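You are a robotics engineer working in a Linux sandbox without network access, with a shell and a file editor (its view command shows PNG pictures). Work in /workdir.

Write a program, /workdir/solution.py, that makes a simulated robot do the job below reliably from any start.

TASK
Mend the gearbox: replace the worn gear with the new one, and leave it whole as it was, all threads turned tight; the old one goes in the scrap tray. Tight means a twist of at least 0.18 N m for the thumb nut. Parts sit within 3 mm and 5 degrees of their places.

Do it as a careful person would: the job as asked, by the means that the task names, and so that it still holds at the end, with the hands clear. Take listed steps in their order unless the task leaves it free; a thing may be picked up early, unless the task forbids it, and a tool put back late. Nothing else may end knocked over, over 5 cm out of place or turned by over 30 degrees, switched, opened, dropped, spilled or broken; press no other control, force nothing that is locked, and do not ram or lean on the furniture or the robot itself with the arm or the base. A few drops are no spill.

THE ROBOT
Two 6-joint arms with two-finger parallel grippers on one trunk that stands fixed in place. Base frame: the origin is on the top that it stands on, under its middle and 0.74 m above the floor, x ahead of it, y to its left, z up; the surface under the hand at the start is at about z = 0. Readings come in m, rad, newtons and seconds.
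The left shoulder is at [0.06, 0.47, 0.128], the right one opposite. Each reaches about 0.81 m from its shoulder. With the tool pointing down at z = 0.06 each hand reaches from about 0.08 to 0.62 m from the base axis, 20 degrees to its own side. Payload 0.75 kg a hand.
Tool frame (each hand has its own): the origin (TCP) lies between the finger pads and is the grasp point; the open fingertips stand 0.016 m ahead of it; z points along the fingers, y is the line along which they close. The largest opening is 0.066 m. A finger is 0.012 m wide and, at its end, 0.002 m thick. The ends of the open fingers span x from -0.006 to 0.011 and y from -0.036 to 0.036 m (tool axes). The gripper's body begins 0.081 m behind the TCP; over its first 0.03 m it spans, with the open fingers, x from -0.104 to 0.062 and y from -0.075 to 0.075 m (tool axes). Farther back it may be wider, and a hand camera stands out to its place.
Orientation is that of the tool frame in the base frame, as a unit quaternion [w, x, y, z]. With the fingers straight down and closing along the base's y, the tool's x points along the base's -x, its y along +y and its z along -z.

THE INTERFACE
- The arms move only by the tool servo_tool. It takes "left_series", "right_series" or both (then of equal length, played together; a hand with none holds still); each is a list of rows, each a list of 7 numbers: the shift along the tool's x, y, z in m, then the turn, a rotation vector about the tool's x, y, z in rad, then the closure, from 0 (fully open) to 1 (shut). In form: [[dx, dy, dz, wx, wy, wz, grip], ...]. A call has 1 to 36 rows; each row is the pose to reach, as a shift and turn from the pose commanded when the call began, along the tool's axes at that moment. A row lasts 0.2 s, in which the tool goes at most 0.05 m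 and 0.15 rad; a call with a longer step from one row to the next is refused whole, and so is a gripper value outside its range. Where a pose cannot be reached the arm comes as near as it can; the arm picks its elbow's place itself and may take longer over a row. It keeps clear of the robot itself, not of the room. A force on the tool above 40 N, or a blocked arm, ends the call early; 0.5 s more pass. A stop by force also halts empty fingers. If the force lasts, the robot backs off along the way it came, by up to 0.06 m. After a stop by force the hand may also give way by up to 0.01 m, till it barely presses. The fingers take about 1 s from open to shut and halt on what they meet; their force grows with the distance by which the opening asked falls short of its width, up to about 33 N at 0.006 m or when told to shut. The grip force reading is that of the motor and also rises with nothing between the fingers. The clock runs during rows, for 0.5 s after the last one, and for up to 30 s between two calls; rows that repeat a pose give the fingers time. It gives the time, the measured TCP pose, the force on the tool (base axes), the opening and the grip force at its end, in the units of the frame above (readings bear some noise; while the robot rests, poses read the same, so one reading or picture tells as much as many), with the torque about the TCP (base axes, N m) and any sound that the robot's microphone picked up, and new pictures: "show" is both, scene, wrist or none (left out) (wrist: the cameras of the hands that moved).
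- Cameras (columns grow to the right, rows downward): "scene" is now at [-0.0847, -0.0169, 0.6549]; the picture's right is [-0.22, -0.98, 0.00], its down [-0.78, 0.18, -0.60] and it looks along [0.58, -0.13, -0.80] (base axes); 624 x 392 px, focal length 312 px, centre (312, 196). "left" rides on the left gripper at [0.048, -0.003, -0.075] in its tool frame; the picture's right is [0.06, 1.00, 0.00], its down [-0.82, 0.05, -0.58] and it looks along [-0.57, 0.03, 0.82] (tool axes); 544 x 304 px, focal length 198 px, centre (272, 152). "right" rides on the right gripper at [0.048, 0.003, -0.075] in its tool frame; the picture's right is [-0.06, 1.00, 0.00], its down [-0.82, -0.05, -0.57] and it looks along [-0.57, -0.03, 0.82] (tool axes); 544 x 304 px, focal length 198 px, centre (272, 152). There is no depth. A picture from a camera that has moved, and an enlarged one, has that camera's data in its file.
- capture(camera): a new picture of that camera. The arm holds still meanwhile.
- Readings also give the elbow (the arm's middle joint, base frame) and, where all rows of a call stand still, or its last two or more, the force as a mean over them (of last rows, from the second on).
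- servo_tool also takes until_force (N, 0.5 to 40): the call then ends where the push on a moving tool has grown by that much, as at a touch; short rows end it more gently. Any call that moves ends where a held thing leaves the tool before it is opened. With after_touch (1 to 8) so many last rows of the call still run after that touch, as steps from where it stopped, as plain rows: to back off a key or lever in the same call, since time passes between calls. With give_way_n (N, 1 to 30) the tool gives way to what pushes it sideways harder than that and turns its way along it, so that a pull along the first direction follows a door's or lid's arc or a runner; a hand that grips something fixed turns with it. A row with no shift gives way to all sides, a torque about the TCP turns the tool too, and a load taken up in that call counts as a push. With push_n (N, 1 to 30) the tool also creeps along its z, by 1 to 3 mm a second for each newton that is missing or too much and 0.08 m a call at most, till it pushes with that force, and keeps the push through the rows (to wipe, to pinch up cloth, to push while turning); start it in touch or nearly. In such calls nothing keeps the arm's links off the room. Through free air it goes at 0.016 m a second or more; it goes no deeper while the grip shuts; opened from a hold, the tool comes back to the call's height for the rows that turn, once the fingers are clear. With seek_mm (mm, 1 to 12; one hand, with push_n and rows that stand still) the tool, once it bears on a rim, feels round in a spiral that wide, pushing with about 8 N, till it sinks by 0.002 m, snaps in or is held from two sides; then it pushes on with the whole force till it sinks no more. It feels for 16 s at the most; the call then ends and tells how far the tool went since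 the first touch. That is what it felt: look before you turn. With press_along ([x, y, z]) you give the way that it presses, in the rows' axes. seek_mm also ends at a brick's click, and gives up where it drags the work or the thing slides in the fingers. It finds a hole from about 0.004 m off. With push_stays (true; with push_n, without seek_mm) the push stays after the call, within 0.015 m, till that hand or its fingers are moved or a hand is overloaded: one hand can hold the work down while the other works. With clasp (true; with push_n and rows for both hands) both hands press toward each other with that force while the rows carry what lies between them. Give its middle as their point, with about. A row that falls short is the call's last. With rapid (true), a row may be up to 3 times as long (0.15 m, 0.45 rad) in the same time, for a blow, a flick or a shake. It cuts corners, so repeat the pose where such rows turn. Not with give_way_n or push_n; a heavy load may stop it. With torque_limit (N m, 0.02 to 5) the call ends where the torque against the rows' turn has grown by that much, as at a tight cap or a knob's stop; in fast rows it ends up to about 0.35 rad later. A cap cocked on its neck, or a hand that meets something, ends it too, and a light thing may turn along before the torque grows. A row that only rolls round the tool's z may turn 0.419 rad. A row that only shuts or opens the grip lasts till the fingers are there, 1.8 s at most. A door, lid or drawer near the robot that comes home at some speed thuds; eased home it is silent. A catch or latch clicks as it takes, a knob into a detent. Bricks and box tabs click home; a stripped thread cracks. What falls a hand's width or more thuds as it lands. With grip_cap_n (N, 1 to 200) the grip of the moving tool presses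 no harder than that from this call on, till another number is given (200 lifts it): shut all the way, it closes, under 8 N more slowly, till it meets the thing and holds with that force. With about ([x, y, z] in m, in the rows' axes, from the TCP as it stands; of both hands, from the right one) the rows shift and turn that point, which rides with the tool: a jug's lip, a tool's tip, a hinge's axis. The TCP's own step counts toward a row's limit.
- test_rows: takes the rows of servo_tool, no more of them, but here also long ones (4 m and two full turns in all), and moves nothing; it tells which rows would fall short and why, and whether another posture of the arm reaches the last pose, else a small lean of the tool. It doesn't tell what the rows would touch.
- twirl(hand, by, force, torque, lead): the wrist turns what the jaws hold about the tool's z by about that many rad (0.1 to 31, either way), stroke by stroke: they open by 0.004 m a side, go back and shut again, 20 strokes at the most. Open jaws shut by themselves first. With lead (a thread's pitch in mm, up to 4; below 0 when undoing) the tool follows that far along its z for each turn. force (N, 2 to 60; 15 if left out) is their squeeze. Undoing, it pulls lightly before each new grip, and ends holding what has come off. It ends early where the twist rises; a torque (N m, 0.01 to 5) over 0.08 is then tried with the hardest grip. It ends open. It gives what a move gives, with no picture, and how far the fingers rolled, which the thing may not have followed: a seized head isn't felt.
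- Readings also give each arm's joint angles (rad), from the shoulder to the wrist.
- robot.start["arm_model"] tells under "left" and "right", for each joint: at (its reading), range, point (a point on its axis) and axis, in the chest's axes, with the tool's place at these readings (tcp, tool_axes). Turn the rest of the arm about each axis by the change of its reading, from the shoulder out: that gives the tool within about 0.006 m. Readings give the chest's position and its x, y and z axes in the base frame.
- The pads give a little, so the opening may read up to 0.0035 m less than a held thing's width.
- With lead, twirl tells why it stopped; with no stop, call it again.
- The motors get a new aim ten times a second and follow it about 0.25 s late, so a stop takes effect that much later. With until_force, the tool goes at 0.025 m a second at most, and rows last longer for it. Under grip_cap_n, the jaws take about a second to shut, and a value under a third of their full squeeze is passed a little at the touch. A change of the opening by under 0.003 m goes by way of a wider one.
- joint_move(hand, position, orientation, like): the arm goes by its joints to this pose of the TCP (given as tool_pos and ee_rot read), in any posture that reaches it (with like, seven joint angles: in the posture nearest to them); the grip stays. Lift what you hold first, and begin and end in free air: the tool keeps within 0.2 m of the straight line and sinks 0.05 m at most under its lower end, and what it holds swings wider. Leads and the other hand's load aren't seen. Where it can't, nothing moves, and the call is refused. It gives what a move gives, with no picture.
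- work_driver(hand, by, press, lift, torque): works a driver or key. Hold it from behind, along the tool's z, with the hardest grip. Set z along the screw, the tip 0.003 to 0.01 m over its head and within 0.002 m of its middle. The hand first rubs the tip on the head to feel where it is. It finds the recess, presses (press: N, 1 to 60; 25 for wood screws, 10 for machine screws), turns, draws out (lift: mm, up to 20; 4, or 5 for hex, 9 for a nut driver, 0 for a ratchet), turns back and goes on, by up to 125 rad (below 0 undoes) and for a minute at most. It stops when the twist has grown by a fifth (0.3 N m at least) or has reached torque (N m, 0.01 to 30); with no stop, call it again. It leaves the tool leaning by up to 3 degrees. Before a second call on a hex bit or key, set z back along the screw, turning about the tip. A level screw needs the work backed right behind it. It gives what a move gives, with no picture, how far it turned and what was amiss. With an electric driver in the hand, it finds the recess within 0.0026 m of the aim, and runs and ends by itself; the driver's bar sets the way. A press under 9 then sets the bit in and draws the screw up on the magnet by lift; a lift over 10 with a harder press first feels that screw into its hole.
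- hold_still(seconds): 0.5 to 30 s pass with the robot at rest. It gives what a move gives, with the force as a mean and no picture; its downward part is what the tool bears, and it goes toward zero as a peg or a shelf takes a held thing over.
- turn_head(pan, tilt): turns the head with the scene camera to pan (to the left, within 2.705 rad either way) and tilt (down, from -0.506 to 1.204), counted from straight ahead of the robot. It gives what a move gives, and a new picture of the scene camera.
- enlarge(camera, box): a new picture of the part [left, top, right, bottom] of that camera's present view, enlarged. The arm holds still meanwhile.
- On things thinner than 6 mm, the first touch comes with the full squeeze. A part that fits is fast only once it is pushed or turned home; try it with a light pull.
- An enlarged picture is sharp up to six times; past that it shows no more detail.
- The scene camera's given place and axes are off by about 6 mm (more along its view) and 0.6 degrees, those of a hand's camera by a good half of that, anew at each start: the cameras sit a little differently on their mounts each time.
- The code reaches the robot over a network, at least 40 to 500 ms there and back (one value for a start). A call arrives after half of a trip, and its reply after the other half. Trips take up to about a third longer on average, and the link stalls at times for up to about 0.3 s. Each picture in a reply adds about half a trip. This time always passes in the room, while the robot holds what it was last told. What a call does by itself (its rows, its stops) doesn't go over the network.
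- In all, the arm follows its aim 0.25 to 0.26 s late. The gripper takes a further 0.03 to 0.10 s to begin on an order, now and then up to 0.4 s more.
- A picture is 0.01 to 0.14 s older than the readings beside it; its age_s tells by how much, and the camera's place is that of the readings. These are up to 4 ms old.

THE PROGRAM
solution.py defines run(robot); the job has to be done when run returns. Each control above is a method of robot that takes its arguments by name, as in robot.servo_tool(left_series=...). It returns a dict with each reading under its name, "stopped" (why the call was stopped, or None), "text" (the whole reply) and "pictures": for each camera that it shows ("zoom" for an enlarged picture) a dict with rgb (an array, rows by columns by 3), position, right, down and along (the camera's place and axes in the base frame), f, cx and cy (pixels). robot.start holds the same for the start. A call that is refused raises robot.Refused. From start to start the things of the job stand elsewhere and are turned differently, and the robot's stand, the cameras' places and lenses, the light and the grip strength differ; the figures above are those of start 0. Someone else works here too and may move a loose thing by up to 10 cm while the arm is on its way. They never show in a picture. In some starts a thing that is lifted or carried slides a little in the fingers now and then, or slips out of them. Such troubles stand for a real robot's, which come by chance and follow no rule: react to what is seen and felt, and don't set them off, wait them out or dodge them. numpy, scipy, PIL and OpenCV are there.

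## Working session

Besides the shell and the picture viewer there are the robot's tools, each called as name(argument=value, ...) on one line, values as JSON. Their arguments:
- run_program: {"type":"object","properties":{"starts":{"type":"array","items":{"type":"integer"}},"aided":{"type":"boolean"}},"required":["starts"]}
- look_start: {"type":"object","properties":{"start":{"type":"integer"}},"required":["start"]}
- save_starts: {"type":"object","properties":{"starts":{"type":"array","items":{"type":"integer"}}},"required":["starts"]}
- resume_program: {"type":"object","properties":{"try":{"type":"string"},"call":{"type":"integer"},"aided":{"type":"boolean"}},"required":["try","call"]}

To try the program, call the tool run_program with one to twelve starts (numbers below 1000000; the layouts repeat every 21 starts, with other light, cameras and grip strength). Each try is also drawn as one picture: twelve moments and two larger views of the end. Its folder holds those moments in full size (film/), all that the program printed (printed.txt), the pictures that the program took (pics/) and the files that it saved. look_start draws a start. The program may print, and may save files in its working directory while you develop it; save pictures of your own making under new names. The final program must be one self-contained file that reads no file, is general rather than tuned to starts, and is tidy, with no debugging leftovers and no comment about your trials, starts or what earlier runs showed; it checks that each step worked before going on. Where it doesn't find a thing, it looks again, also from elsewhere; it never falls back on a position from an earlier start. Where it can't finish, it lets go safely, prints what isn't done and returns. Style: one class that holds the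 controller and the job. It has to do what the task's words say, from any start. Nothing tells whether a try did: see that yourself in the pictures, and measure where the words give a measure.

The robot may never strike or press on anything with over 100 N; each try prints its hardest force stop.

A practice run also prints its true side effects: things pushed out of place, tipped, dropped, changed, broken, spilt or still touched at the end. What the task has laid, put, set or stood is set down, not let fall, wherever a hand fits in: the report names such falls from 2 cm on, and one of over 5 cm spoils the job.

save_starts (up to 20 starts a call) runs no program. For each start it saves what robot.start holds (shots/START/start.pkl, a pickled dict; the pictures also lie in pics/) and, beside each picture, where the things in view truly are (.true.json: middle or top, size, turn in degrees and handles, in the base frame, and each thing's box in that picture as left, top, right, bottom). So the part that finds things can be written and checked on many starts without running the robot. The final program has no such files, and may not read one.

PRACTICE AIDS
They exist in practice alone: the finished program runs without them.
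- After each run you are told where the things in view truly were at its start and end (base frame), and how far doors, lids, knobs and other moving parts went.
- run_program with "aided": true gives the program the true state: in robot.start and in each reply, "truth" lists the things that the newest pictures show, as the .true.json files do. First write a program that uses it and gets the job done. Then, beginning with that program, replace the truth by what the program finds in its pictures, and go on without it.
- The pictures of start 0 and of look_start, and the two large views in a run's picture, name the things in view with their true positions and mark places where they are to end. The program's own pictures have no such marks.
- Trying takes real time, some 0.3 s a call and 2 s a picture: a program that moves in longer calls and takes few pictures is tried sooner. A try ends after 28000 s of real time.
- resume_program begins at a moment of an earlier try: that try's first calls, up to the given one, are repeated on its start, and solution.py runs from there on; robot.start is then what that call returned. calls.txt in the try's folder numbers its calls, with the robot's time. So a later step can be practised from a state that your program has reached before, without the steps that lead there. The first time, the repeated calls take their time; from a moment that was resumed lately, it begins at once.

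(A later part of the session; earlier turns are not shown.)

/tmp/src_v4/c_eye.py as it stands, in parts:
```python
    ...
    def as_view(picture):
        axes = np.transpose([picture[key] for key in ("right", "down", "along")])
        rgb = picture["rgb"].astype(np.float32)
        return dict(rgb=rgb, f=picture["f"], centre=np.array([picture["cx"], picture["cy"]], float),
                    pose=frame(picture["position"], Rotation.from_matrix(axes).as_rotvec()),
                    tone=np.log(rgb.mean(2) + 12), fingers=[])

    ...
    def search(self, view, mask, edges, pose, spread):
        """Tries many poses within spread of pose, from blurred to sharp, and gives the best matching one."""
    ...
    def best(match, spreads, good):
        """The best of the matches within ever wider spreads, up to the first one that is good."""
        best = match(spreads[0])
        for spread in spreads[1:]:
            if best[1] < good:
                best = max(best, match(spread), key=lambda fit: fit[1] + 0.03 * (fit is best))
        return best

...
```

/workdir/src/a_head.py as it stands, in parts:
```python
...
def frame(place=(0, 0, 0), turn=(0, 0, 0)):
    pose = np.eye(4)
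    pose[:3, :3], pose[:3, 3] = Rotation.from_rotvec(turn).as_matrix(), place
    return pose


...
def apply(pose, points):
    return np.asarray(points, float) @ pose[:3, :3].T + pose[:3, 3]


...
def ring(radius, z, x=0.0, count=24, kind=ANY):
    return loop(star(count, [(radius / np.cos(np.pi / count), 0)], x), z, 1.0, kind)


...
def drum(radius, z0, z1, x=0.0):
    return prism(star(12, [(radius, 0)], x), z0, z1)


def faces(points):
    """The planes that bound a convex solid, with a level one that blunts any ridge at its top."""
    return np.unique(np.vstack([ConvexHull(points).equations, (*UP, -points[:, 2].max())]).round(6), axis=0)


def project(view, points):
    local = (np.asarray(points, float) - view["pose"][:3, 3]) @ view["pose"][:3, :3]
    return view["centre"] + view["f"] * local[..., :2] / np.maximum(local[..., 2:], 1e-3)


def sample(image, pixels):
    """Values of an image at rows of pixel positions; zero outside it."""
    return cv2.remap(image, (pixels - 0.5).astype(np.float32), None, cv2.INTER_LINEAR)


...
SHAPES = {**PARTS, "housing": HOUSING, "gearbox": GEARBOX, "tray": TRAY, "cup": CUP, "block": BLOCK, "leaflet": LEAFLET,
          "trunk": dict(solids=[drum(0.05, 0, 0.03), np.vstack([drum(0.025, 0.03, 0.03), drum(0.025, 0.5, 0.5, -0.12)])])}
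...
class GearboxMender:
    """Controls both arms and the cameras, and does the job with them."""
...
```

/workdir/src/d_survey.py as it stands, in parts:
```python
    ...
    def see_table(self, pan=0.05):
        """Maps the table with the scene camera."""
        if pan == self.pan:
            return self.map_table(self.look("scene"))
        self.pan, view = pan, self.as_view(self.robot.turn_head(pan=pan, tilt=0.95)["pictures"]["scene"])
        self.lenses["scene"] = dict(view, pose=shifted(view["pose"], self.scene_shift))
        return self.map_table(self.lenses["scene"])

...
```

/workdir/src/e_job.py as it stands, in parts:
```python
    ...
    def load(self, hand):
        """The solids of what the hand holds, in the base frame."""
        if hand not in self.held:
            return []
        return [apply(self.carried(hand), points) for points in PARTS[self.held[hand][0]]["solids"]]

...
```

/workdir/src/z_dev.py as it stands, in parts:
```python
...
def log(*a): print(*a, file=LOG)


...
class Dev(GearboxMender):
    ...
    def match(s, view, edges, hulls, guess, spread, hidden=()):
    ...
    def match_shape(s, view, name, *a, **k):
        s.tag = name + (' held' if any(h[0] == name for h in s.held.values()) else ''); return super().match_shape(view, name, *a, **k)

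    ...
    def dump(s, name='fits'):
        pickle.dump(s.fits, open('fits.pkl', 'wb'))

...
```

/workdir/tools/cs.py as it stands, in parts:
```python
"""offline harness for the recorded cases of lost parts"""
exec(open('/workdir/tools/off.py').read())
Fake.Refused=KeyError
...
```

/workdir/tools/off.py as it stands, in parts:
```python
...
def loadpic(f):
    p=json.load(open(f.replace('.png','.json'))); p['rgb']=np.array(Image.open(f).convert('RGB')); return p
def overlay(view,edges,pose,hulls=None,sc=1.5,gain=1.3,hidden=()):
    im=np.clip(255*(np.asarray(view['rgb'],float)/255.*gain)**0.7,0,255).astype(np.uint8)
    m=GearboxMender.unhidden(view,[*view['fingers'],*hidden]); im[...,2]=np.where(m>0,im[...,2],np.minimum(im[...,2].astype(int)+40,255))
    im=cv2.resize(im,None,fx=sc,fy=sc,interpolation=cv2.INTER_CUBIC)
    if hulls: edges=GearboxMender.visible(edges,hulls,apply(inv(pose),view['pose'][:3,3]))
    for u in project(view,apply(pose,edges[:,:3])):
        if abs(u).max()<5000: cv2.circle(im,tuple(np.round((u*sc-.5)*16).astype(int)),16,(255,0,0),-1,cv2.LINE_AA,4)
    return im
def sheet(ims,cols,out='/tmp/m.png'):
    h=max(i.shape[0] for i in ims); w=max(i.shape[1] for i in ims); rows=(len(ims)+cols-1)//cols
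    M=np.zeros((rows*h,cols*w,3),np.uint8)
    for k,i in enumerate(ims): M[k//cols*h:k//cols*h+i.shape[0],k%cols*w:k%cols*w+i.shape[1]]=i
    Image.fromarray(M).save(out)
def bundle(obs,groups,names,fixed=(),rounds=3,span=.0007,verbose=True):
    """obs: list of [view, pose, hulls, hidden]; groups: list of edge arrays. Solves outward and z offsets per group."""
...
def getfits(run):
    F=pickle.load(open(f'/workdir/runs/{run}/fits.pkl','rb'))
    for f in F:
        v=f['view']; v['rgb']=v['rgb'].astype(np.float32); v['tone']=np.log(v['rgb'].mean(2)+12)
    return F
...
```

```bash
cd /workdir; grep -E "identify" runs/032_start3/log.txt | head -14 | cut -c1-150; cat > /tmp/p2.py <<'E'
exec(open('/workdir/tools/off.py').read())
import re
for f in sorted(glob.glob('/workdir/runs/0[23]*/state_survey.pkl')):
    st=pickle.load(open(f,'rb')); L=open(f.replace('state_survey.pkl','log.txt')).read()
    c=re.search(r'truth paper cup \[(.*?)\]',L); n=re.search(r'truth thumb nut \[(.*?)\]',L)
    if not c: continue
    c=np.array(eval(c[1])); n=np.array(eval(n[1])); P=st['place']
    print(f.split('/')[3],'cup err',((P['cup'][:3,3]-c)[:2]*1e3).round() if 'cup' in P else None, round(P['cup'][2,3]*1e3) if 'cup' in P else '','housing err',((P['housing'][:3,3]-n)[:2]*1e3).round(),'shift',(st['scene_shift']*1e3).round(), sorted(set(['cup','block','leaflet'])-set(P)))
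E
python3 /tmp/p2.py
```

```text
#8 t12    identify scene leaflet [ 261.99 -293.77   -0.  ] [ 231.89 -260.91    2.1 ] 132 tilt 1 0.68
#9 t12    identify scene gearbox [379.77  39.67  -0.  ] [373.87  49.35  -5.07] 136 tilt 3 0.71
#10 t12    identify scene tray [ 567.73 -133.     -0.  ] [ 567.48 -135.15    0.73] 99 tilt 2 0.81
#11 t12    identify scene block [274.43 173.37  -0.  ] [278.72 175.8   -2.93] 45 tilt 1 0.97
#12 t12    identify scene cup [ 506.35 -342.39   -0.  ] [ 524.29 -349.37    1.16] 0 tilt 1 0.28
#13 t12    identify scene cup [ 554.77 -271.63   -0.  ] [ 552.91 -284.94    0.99] 0 tilt 0 0.31
#14 t12    identify scene cup [241.9  -35.12  -0.  ] [258.84 -36.1    0.39] 0 tilt 1 0.42
#15 t12    identify scene cup [ 457.93 -413.16   -0.  ] [ 469.26 -397.52   -0.09] 0 tilt 0 0.43
#16 t12    identify scene new gear [380.78 157.61  -0.  ] [389.98 161.83  -0.99] 4 tilt 0 0.69
#381 t581    identify scene cup [ 516.59 -348.26   -0.  ] [ 538.41 -352.99    0.85] 0 tilt 1 0.3
#382 t581    identify scene cup [ 565.01 -277.49   -0.  ] [ 566.96 -288.81    0.8 ] 0 tilt 0 0.28
#383 t581    identify scene cup [ 352.7  -186.24   -0.  ] [ 323.92 -169.55   -1.6 ] 0 tilt 0 0.29
#384 t581    identify scene cup [ 468.17 -419.02   -0.  ] [ 482.85 -402.15   -0.53] 0 tilt 1 0.41
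#385 t581    identify scene tray [ 581.72 -137.     -0.  ] [ 581.38 -139.29    0.3 ] 99 tilt 2 0.81
025_start0 cup err [4. 4.] 1 housing err [2. 2.] shift [10. -1.  0.] []
025_start34 cup err [-10.   5.] -2 housing err [-4.  4.] shift [-5.  8.  0.] []
026_start19 cup err [2. 5.] -4 housing err [4. 5.] shift [-3.  8.  0.] []
026_start26 cup err [-5.  8.] 1 housing err [7. 5.] shift [-17.   8.   0.] []
026_start27 cup err [-5.  0.] 3 housing err [ 1. -2.] shift [-5. -2.  0.] []
026_start30 cup err [-11.   2.] 0 housing err [-2. -3.] shift [-2. -0.  0.] []
027_start19 cup err [-3.  5.] 4 housing err [4. 4.] shift [-4.  8.  0.] []
027_start27 cup err [-7.  0.] 4 housing err [ 1. -2.] shift [-7. -1.  0.] []
028_start1 cup err [-4.  4.] 6 housing err [6. 2.] shift [9. 0. 0.] []
028_start14 cup err [-1. 10.] -1 housing err [0. 7.] shift [12.  7.  0.] []
028_start17 cup err [-0. -0.] -3 housing err [-6. -1.] shift [14.  2.  0.] []
028_start18 cup err [-3. -1.] -1 housing err [ 1. -0.] shift [-13.  -7.   0.] []
029_start59 cup err [-10.  -2.] 0 housing err [-5. -1.] shift [-7. -3.  0.] []
029_start81 cup err [-8. -0.] 1 housing err [ 1. -0.] shift [ 1. -2.  0.] []
030_start42 cup err [1. 1.] 0 housing err [1. 3.] shift [-0.  4.  0.] []
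030_start56 cup err [-2.  6.] 0 housing err [-1.  7.] shift [ 2. 15.  0.] []
030_start59 cup err [-10.  -2.] 0 housing err [-5. -1.] shift [-7. -3.  0.] []
030_start81 cup err [0. 1.] 1 housing err [1. 0.] shift [10. -1.  0.] []
031_start24 cup err [-12.  -1.] -1 housing err [-2. -0.] shift [-14.   0.   0.] []
031_start31 cup err [-6. -6.] 0 housing err [-2. -2.] shift [4. 2. 0.] []
031_start32 cup err [0. 4.] -2 housing err [3. 3.] shift [12. -3.  0.] []
031_start33 cup err [-3. -1.] -1 housing err [-0.  0.] shift [-15.   8.   0.] []
032_start10 cup err [-10.  -1.] 1 housing err [-3. -1.] shift [-11.   3.   0.] []
032_start11 cup err [-2.  1.] 4 housing err [2. 2.] shift [0. 1. 0.] []
032_start12 cup err [-8.  4.] 0 housing err [1. 2.] shift [3. 1. 0.] []
032_start3 cup err [ 204. -363.] 0 housing err [-2. -4.] shift [13. -4.  0.] []
```

```bash
cd /workdir; for d in runs/02[5-9]* runs/03*; do echo -n "$(basename $d): "; grep -E "^#[0-9]{1,2} .*identify scene (cup|leaflet|block|tray|gearbox|new gear)" $d/log.txt | awk '{n=$5; if(n!=p) printf " %s",n; printf " %s", $NF; p=n} END{print ""}'; done; cat > /tmp/p3.py <<'E'
exec(open('/workdir/tools/off.py').read())
F=getfits('032_start3')
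ims=[gam for gam in []]
import json
for n in ['014','015']:
    pass
fs=sorted(glob.glob('/workdir/runs/032_start3/pics/0[01]*.png')); print([f[-13:] for f in fs])
ims=[np.clip(255*(np.array(Image.open(f).convert('RGB'))/255*1.3)**.7,0,255).astype(np.uint8) for f in fs if f[-12:-9] in('018','019') or 'scene' in f and '009' in f]
sheet(ims,2)
E
python3 /tmp/p3.py
```

```text
025_start0:  leaflet 0.8 gearbox 0.71 tray 0.71 block 0.97 cup 0.5 new 0.88
025_start34:  leaflet 0.59 gearbox 0.82 tray 0.81 block 0.98 cup 0.73 new 0.85
026_start19:  leaflet 0.79 gearbox 0.82 tray 0.88 block 0.98 cup 0.37 0.73 new 0.82
026_start26:  leaflet 0.68 gearbox 0.77 tray 0.86 block 0.84 cup 0.44 new 0.91
026_start27:  leaflet 0.81 gearbox 0.8 tray 0.87 block 0.84 cup 0.71 new 0.86
026_start30:  leaflet 0.84 gearbox 0.81 tray 0.88 block 0.97 cup 0.37 new 0.79 cup 0.43
027_start19:  leaflet 0.8 gearbox 0.84 tray 0.86 block 0.97 cup 0.38 0.7 new 0.8
027_start27:  leaflet 0.8 gearbox 0.8 tray 0.88 block 0.83 cup 0.73 new 0.88
028_start1:  leaflet 0.84 gearbox 0.82 tray 0.87 block 0.98 cup 0.89 new 0.87
028_start14:  leaflet 0.75 gearbox 0.66 tray 0.84 block 0.97 cup 0.7 new 0.79
028_start17:  leaflet 0.81 gearbox 0.73 tray 0.87 block 0.8 cup 0.68 new 0.71
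028_start18:  leaflet 0.83 gearbox 0.82 tray 0.88 block 0.97 cup 0.73 new 0.82
029_start56: 
029_start59:  leaflet 0.69 gearbox 0.78 tray 0.87 block 0.8 cup 0.32 0.27 0.73 new 0.7
029_start81:  leaflet 0.84 gearbox 0.8 tray 0.86 block 0.97 cup 0.61 new 0.82
030_start42:  leaflet 0.79 gearbox 0.64 tray 0.87 block 0.98 cup 0.73 new 0.84
030_start56:  leaflet 0.55 gearbox 0.71 tray 0.88 block 0.95 cup 0.29 0.32 0.37 0.65 new 0.78
030_start59:  leaflet 0.69 gearbox 0.78 tray 0.87 block 0.79 cup 0.32 0.26 0.72 new 0.75
030_start81:  leaflet 0.73 gearbox 0.7 tray 0.86 block 0.97 cup 0.34 0.38 0.74 new 0.74
031_start24:  leaflet 0.76 gearbox 0.79 tray 0.86 block 0.97 cup 0.62 new 0.82
031_start31:  leaflet 0.82 gearbox 0.83 tray 0.87 block 0.52 cup 0.55 new 0.82
031_start32:  leaflet 0.82 gearbox 0.74 tray 0.88 block 0.98 cup 0.73 new 0.83
031_start33:  leaflet 0.7 gearbox 0.8 tray 0.86 block 0.98 cup 0.71 new 0.94
032_start10:  leaflet 0.84 gearbox 0.83 tray 0.88 block 0.98 cup 0.68 new 0.83
032_start11:  leaflet 0.76 gearbox 0.83 tray 0.88 block 0.97 cup 0.79 new 0.89
032_start12:  leaflet 0.77 gearbox 0.72 tray 0.87 block 0.98 cup 0.68 new 0.95
032_start3:  leaflet 0.68 gearbox 0.71 tray 0.81 block 0.97 cup 0.28 0.31 0.42 0.43 new 0.69
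['/000_left.png', '000_right.png', '000_scene.png', '/008_zoom.png', '009_scene.png', '/010_zoom.png', '/011_zoom.png', '/013_zoom.png', '/015_zoom.png', '/016_zoom.png', '/018_zoom.png', '/019_zoom.png']
```

View /tmp/m.png

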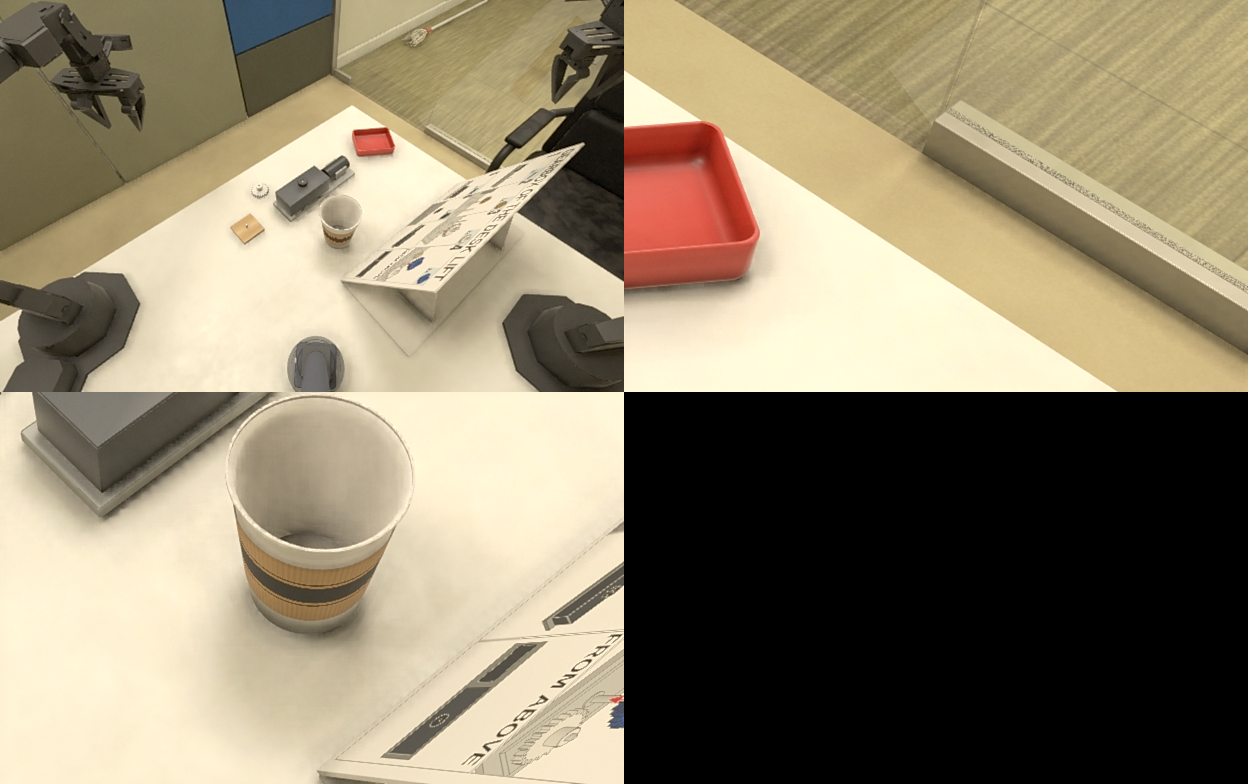

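```bash
cd /workdir; cat > /tmp/p4.py <<'E'
exec(open('/workdir/tools/off.py').read())
import re
out=[]
for f in sorted(glob.glob('/workdir/runs/0[23]*/state_survey.pkl')):
    d=f[:-16]; st=pickle.load(open(f,'rb')); L=open(d+'log.txt').read()
    c=re.search(r'truth paper cup \[(.*?)\]',L)
    if not c: continue
    c=np.array(eval(c[1]))*(1,1,0); best=None; scene=None
    for p in sorted(glob.glob(d+'pics/0[0-2]*.png')):
        if '000_' in p: continue
        v=GearboxMender.as_view(loadpic(p))
        if v['pose'][2,3]<.5: continue
        if 'scene' in p and scene is None: scene=v
        if 'zoom' in p and scene is not None:
            u=project(v,drum(.046,0,.112)+c-st['scene_shift'])
            m=norm(u.mean(0)-(312,196))
            if m<120 and (best is None or m<best[0]): best=(m,v)
    out.append((d.split('/')[3],scene,best and best[1],c-st['scene_shift']))
    print(out[-1][0],best and round(best[0]),end='; ')
pickle.dump(out,open('/tmp/cups.pkl','wb'))
E
python3 /tmp/p4.py; cat runs/032_start3/pics/019_zoom.json | head -c 600
```

```text
025_start0 49; 025_start34 81; 026_start19 60; 026_start26 54; 026_start27 16; 026_start30 64; 027_start19 58; 027_start27 16; 028_start1 39; 028_start14 57; 028_start17 57; 028_start18 65; 029_start59 76; 029_start81 69; 030_start42 50; 030_start56 62; 030_start59 77; 030_start81 53; 031_start24 75; 031_start31 64; 031_start32 61; 031_start33 46; 032_start10 73; 032_start11 44; 032_start12 44; 032_start3 43; {"position": [-0.084, 0.0039, 0.6536], "right": [0.0508, -0.9987, 0.0], "down": [-0.8126, -0.0413, -0.5813], "along": [0.5806, 0.0295, -0.8137], "f": 1379.6, "cx": 193.4, "cy": 9.2, "age_s": 0.027}
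```

```bash
cd /workdir; cat > /tmp/p5.py <<'E'
exec(open('/workdir/tools/off.py').read())
m=GearboxMender.__new__(GearboxMender); m.random=np.random.default_rng(0); m.hulls={name: [faces(points) for points in shape["solids"]] for name, shape in SHAPES.items()}
D=pickle.load(open('/tmp/cups.pkl','rb')); ims=[]; prof=[]
for n,sc,v,c in D:
    pose,share=max((m.match_shape(v,'cup',frame(c),(0.015,0.003,0.01,0.01)) for _ in range(2)),key=lambda f:f[1])
    a0=np.arctan2(*(v['pose'][:3,3]-pose[:3,3])[1::-1]); z=np.arange(.114,-.002,-.0005)[:,None]; a=a0+np.linspace(-1.2,1.2,100)[None]
    r=0.03+z/.112*.0125; P=np.dstack(np.broadcast_arrays(r*np.cos(a),r*np.sin(a),z))
    U=sample(v['rgb'],project(v,apply(pose,P))); ims.append(np.clip(U*1.4,0,255).astype(np.uint8))
    t=np.log(U[:,35:65].mean((1,2))+12); g=np.abs(np.gradient(t)); pk=[i for i in range(1,len(g)-1) if g[i]>g[i-1] and g[i]>=g[i+1] and g[i]>.04]
    print(n,round(share,2),[(round(z[i,0]*1e3,1),round(float(np.gradient(t)[i]),2)) for i in pk])
sheet(ims,13)
E
python3 /tmp/p5.py | sed 's/np.float64//g' | cut -c1-200
```

```text
025_start0 0.71 [((110.0), 0.12), ((104.0), -0.07), ((85.5), -0.05), ((61.5), -0.07), ((45.5), 0.09), ((1.0), 0.05)]
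025_start34 0.73 [((110.0), 0.27), ((105.0), -0.13), ((85.5), -0.1), ((66.0), -0.22), ((64.5), 0.24), ((61.5), -0.27), ((43.0), 0.25), ((40.0), -0.21), ((38.5), 0.22), ((19.5), 0.07), ((-0.0), 0.14)]
026_start19 0.67 [((112.5), -0.06), ((110.5), 0.38), ((108.5), -0.04), ((106.0), -0.16), ((86.5), -0.13), ((66.5), -0.3), ((65.5), 0.32), ((62.0), -0.32), ((60.5), 0.07), ((45.5), -0.08), ((44.0), 0.3
026_start26 0.53 [((111.0), 0.24), ((108.5), -0.1), ((88.5), -0.09), ((69.0), -0.17), ((67.5), 0.19), ((64.5), -0.23), ((46.0), 0.24), ((43.5), -0.23), ((42.0), 0.2), ((23.0), 0.08), ((3.5), 0.13)]
026_start27 0.62 [((108.0), 0.12), ((102.5), -0.05), ((83.0), -0.05), ((64.5), -0.04), ((58.0), -0.07), ((41.0), 0.07)]
026_start30 0.73 [((107.5), 0.12), ((102.0), -0.05), ((82.0), -0.05), ((57.0), -0.09), ((40.0), 0.08)]
027_start19 0.7 [((111.0), -0.04), ((109.0), 0.29), ((107.0), -0.04), ((104.5), -0.17), ((85.0), -0.1), ((65.0), -0.27), ((63.5), 0.29), ((60.5), -0.29), ((59.0), 0.06), ((44.0), -0.06), ((42.0), 0.26
027_start27 0.6 [((108.0), 0.11), ((102.5), -0.05), ((83.0), -0.05), ((57.5), -0.09), ((41.5), 0.08)]
028_start1 0.62 [((108.5), 0.16), ((102.5), -0.08), ((83.5), -0.05), ((57.5), -0.11), ((41.0), 0.09)]
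028_start14 0.52 [((109.5), 0.29), ((106.5), -0.05), ((104.5), -0.13), ((85.0), -0.1), ((65.5), -0.23), ((64.0), 0.23), ((61.0), -0.25), ((42.5), 0.25), ((39.5), -0.21), ((37.5), 0.2), ((18.5), 0.07),
028_start17 0.83 [((113.5), 0.31), ((109.5), -0.15), ((89.5), -0.12), ((69.5), -0.27), ((68.0), 0.28), ((65.0), -0.27), ((45.5), 0.28), ((42.5), -0.27), ((41.0), 0.25), ((21.0), 0.09), ((1.0), 0.13)]
028_start18 0.65 [((109.5), 0.3), ((105.0), -0.14), ((85.5), -0.11), ((66.5), -0.23), ((64.5), 0.23), ((62.0), -0.25), ((43.0), 0.24), ((40.5), -0.22), ((38.5), 0.21), ((19.5), 0.08), ((0.5), 0.1)]
029_start59 0.69 [((109.5), 0.3), ((106.0), -0.14), ((86.0), -0.1), ((66.5), -0.21), ((65.0), 0.24), ((62.0), -0.26), ((43.5), 0.24), ((40.5), -0.22), ((39.0), 0.22), ((19.5), 0.08), ((-0.0), 0.12)]
029_start81 0.75 [((111.0), -0.05), ((109.0), -0.11), ((89.0), -0.09), ((69.0), -0.16), ((67.0), 0.16), ((64.0), -0.2), ((45.0), 0.19), ((42.0), -0.15), ((40.0), 0.14), ((20.0), 0.05), ((0.5), 0.08)]
030_start42 0.76 [((113.5), 0.4), ((111.5), -0.06), ((110.0), -0.16), ((90.5), -0.14), ((71.5), -0.47), ((70.0), 0.43), ((67.5), -0.38), ((66.0), 0.08), ((49.0), 0.38), ((46.5), -0.42), ((45.0), 0.41)
030_start56 0.54 [((110.0), 0.16), ((105.5), -0.08), ((86.0), -0.06), ((67.5), -0.09), ((65.5), 0.08), ((62.5), -0.14), ((44.5), 0.16), ((41.5), -0.1), ((39.5), 0.07), ((20.5), 0.05), ((1.5), 0.07)]
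030_start59 0.69 [((109.5), 0.28), ((106.0), -0.13), ((86.0), -0.11), ((67.0), -0.22), ((65.0), 0.23), ((62.0), -0.27), ((43.5), 0.23), ((40.5), -0.21), ((39.0), 0.22), ((19.5), 0.09), ((-0.0), 0.12)]
030_start81 0.78 [((111.0), -0.07), ((109.0), -0.1), ((89.0), -0.1), ((69.0), -0.15), ((67.0), 0.17), ((64.0), -0.2), ((45.0), 0.2), ((42.0), -0.16), ((40.5), 0.14), ((20.0), 0.06), ((0.5), 0.08)]
031_start24 0.61 [((110.0), 0.42), ((106.5), -0.17), ((87.0), -0.13), ((67.5), -0.36), ((66.5), 0.37), ((63.5), -0.33), ((62.0), 0.04), ((45.0), 0.32), ((42.0), -0.31), ((40.5), 0.32), ((21.5), 0.1), 
031_start31 0.48 [((111.0), -0.08), ((109.5), 0.41), ((107.5), -0.06), ((105.5), -0.16), ((85.5), -0.11), ((65.0), -0.41), ((63.5), 0.44), ((60.5), -0.36), ((59.0), 0.08), ((43.0), -0.09), ((41.5), 0.
031_start32 0.59 [((112.5), 0.25), ((110.0), -0.04), ((108.0), -0.14), ((88.0), -0.09), ((68.0), -0.21), ((66.5), 0.23), ((63.5), -0.23), ((44.5), 0.22), ((41.5), -0.22), ((40.0), 0.2), ((20.0), 0.07)
031_start33 0.59 [((105.0), 0.09), ((99.0), -0.04), ((80.0), -0.04), ((54.0), -0.09), ((38.5), 0.07)]
032_start10 0.71 [((109.5), 0.35), ((106.0), -0.16), ((86.5), -0.12), ((67.0), -0.28), ((65.0), 0.29), ((62.5), -0.3), ((43.5), 0.3), ((40.5), -0.28), ((39.5), 0.28), ((20.0), 0.08), ((0.5), 0.15)]
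032_start11 0.59 [((107.0), 0.13), ((101.5), -0.07), ((81.5), -0.05), ((56.0), -0.1), ((40.0), 0.09)]
032_start12 0.73 [((109.5), 0.11), ((104.0), -0.04), ((84.5), -0.06), ((67.0), -0.04), ((60.0), -0.07), ((44.5), 0.07), ((43.0), 0.06), ((-0.0), 0.06)]
032_start3 0.51 [((111.5), 0.06), ((61.5), -0.05), ((45.0), 0.05)]
```

View /tmp/m.png

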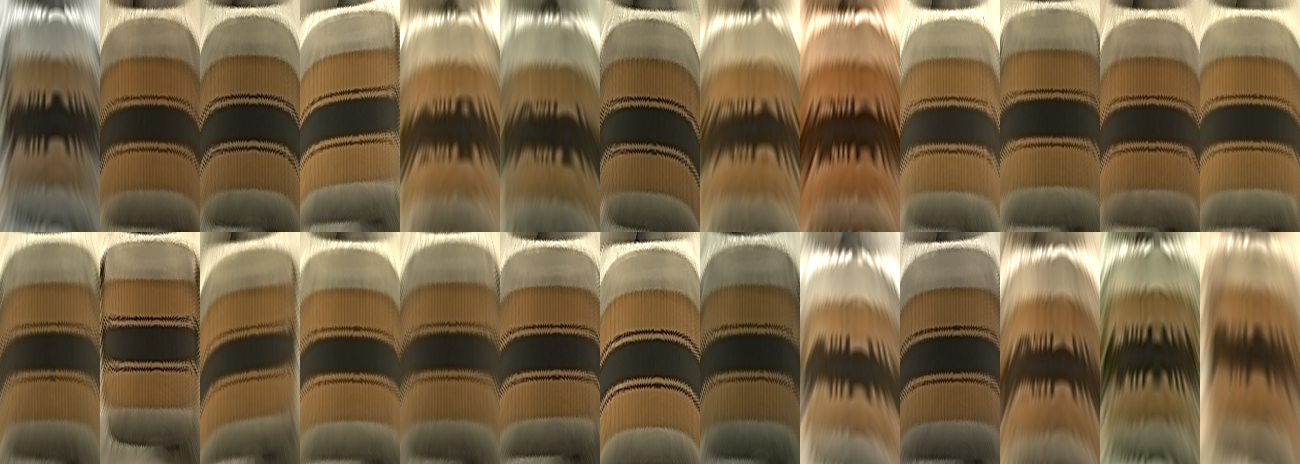

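```bash
cd /workdir; cat > /tmp/p6.py <<'E'
exec(open('/workdir/tools/off.py').read())
import re
out=[]
for f in sorted(glob.glob('/workdir/runs/0[23]*/state_survey.pkl')):
    d=f[:-16]; st=pickle.load(open(f,'rb')); L=open(d+'log.txt').read()
    c=re.search(r'truth paper cup \[(.*?)\]',L)
    if not c: continue
    c=np.array(eval(c[1]))*(1,1,0); best=None; scene=None
    for p in sorted(glob.glob(d+'pics/0[0-2]*.png')):
        if '000_' in p: continue
        v=GearboxMender.as_view(loadpic(p))
        if v['pose'][2,3]<.5: continue
        if 'scene' in p and scene is None: scene=v
        if 'zoom' in p and scene is not None and v['f']>900:
            u=project(v,drum(.046,0,.112)+c-st['scene_shift'])
            m=norm(u.mean(0)-(312,196))
            if m<120 and (best is None or m<best[0]): best=(m,v)
    out.append((d.split('/')[3],scene,best and best[1],c-st['scene_shift']))
pickle.dump(out,open('/tmp/cups.pkl','wb'))
m=GearboxMender.__new__(GearboxMender); m.random=np.random.default_rng(0); m.hulls={name: [faces(points) for points in shape["solids"]] for name, shape in SHAPES.items()}
H=[faces(np.vstack([drum(.027,0,0),drum(.039,.11,.11)]))]
obs=[]
for n,sc,v,c in out:
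    if v is None: print('none',n); continue
    pose,share=max((m.match_shape(v,'cup',frame(c),(0.015,0.003,0.01,0.01)) for _ in range(2)),key=lambda f:f[1])
    if share>.66: obs.append([v,pose,H,()])
print(len(obs))
R=[(.0435,.112),(.0415,.112),(.0397,.087),(.0372,.063),(.0352,.044),(.0325,.020),(.03,0)]
for it in range(3):
    par=bundle(obs,[ring(r,z,count=48) for r,z in R],['rim','rimin','sl top','bl top','bl bot','sl bot','base'],fixed=('rim.z','base.z'),rounds=3,span=.0012)
    R=[(r+a,z+b) for (r,z),(a,b) in zip(R,par)]
print(np.array(R)*1e3)
sheet([overlay(o[0],np.vstack([ring(r,z,count=48) for r,z in R]),o[1],H,1.)[:,130:500] for o in obs[:8]],4)
E
python3 /tmp/p6.py | tail -17
```

```text
bl bot     out   0.10 z   0.17  sd 0.11 0.23 seen 497 share 0.53 mad 0.31
sl bot     out   0.17 z   0.35  sd 0.11 0.25 seen 501 share 0.58 mad 0.24
base       out  -0.01 z  -0.00  sd 0.11 0.00 seen 498 share 0.55 mad 0.23
rim        out   0.17 z  -0.00  sd 0.12 0.00 seen 859 share 0.76 mad 0.11
rimin      out   0.21 z  -0.03  sd 0.12 0.10 seen 864 share 0.53 mad 0.29
sl top     out   0.17 z   0.01  sd 0.11 0.19 seen 497 share 0.53 mad 0.37
bl top     out   0.20 z   0.14  sd 0.12 0.23 seen 498 share 0.45 mad 0.42
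bl bot     out   0.12 z   0.13  sd 0.12 0.23 seen 498 share 0.55 mad 0.28
sl bot     out   0.19 z   0.35  sd 0.11 0.24 seen 501 share 0.64 mad 0.20
base       out   0.01 z   0.00  sd 0.11 0.00 seen 499 share 0.55 mad 0.22
[[ 43.7736 112.    ]
 [ 42.104  112.1261]
 [ 40.1311  86.7392]
 [ 37.6866  63.1322]
 [ 35.474   44.558 ]
 [ 33.0052  21.0441]
 [ 30.0143  -0.    ]]
```

View /tmp/m.png

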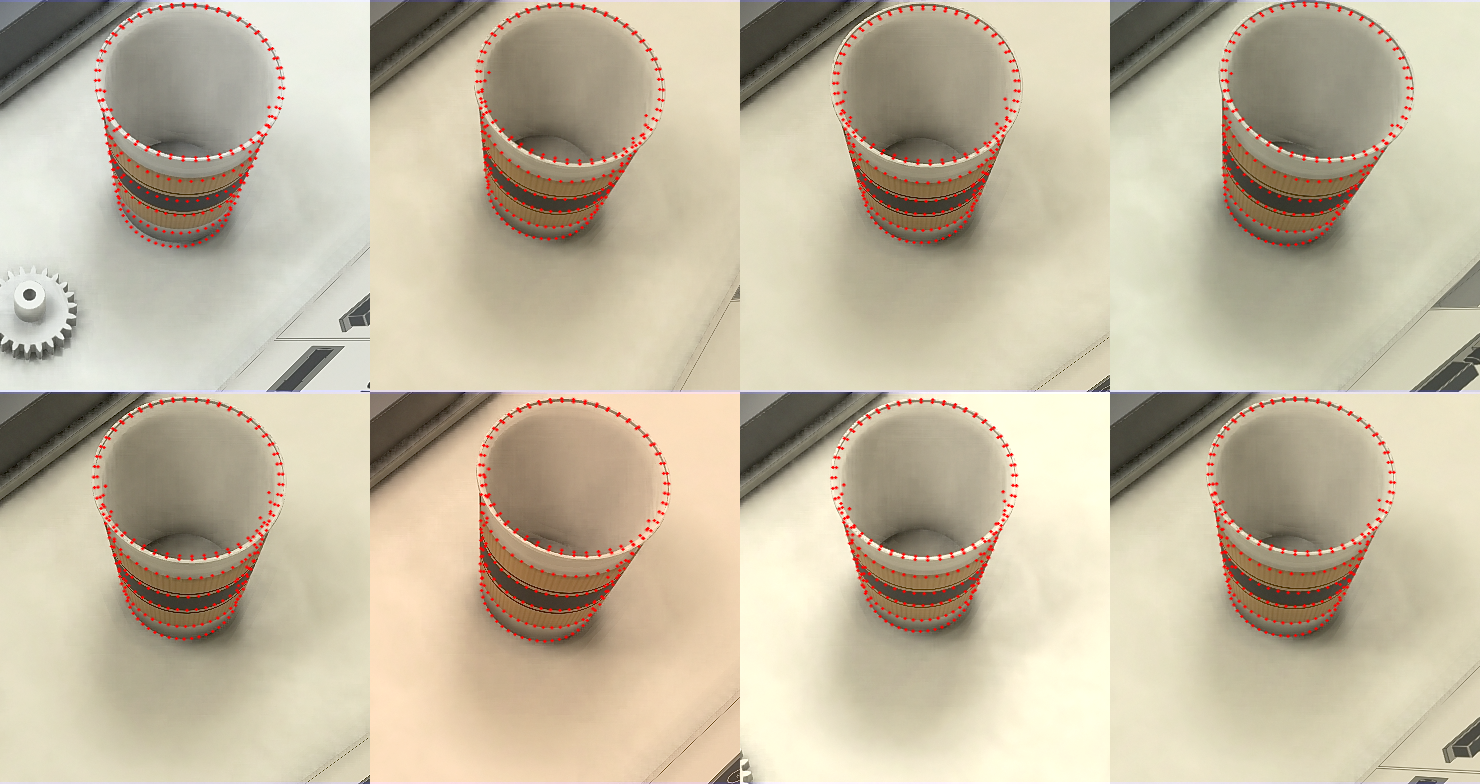

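```bash
cd /workdir; grep -A8 '"paper cup"' shots/0/pics/*scene.true.json | tr -d ' \n' | cut -c1-300; echo; cat > /tmp/p7.py <<'E'
exec(open('/workdir/tools/off.py').read())
from scipy.optimize import minimize
out=pickle.load(open('/tmp/cups.pkl','rb'))
m=GearboxMender.__new__(GearboxMender); m.random=np.random.default_rng(0)
H=[faces(np.vstack([drum(.028,0,0),drum(.042,.11,.11)]))]
for R in ([(.0455,.111),(.0435,.112),(.0412,.087),(.0385,.063),(.0362,.0445),(.0335,.021),(.0305,0)],):
  E=np.vstack([ring(r,z,count=48) for r,z in R]); obs=[]
  for n,sc,v,c in out:
    if v is None: continue
    pose,share=max((m.match(v,E,H,frame(c),(0.015,0.003,0.01,0.01)) for _ in range(2)),key=lambda f:f[1])
    obs.append([v,pose,H,()]); print(round(share,2),end=' ')
  for it in range(7):
    par=bundle(obs,[ring(r,z,count=48) for r,z in R],['rim','rimin','sl top','bl top','bl bot','sl bot','base'],fixed=('rimin.z','base.z'),rounds=3,span=.0012 if it<4 else .0007)
    R=[(r+a,z+b) for (r,z),(a,b) in zip(R,par)]
  print(np.array(R)*1e3)
sheet([overlay(o[0],np.vstack([ring(r,z,count=48) for r,z in R]),o[1],H,1.7)[:480,270:800] for o in obs[:6]],3)
E
python3 /tmp/p7.py | tail -14
```

```text
{"time_s":0.0,"things":[{"name":"gear","centre":[0.204,0.034,0.013],"size":[0.047,0.047,0.026],"yaw":-172.0,"tilt":0,"foot_top_z":[0.0,0.026],"box":[248,264,270,286]},{"name":"gearcover","centre":[0.389,0.049,0.035],"size":[0.128,0.058,0.046],"yaw":135.0,"tilt":0,"foot_top_z":[0.012,0.058],"box":[21

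rim        out  -0.16 z  -0.11  sd 0.11 0.08 seen 1238 share 0.67 mad 0.13
rimin      out  -0.06 z   0.00  sd 0.11 0.00 seen 1236 share 0.58 mad 0.26
sl top     out  -0.03 z   0.10  sd 0.11 0.18 seen 667 share 0.70 mad 0.09
bl top     out  -0.00 z   0.11  sd 0.10 0.18 seen 668 share 0.73 mad 0.09
bl bot     out   0.01 z   0.09  sd 0.10 0.20 seen 673 share 0.69 mad 0.12
sl bot     out   0.00 z   0.04  sd 0.09 0.22 seen 676 share 0.76 mad 0.09
base       out   0.00 z  -0.00  sd 0.10 0.00 seen 674 share 0.57 mad 0.16
[[ 44.7434 110.4249]
 [ 43.7872 112.    ]
 [ 41.2275  88.4716]
 [ 38.7104  64.6209]
 [ 36.6207  46.4492]
 [ 33.5791  21.7123]
 [ 30.2921  -0.    ]]
```

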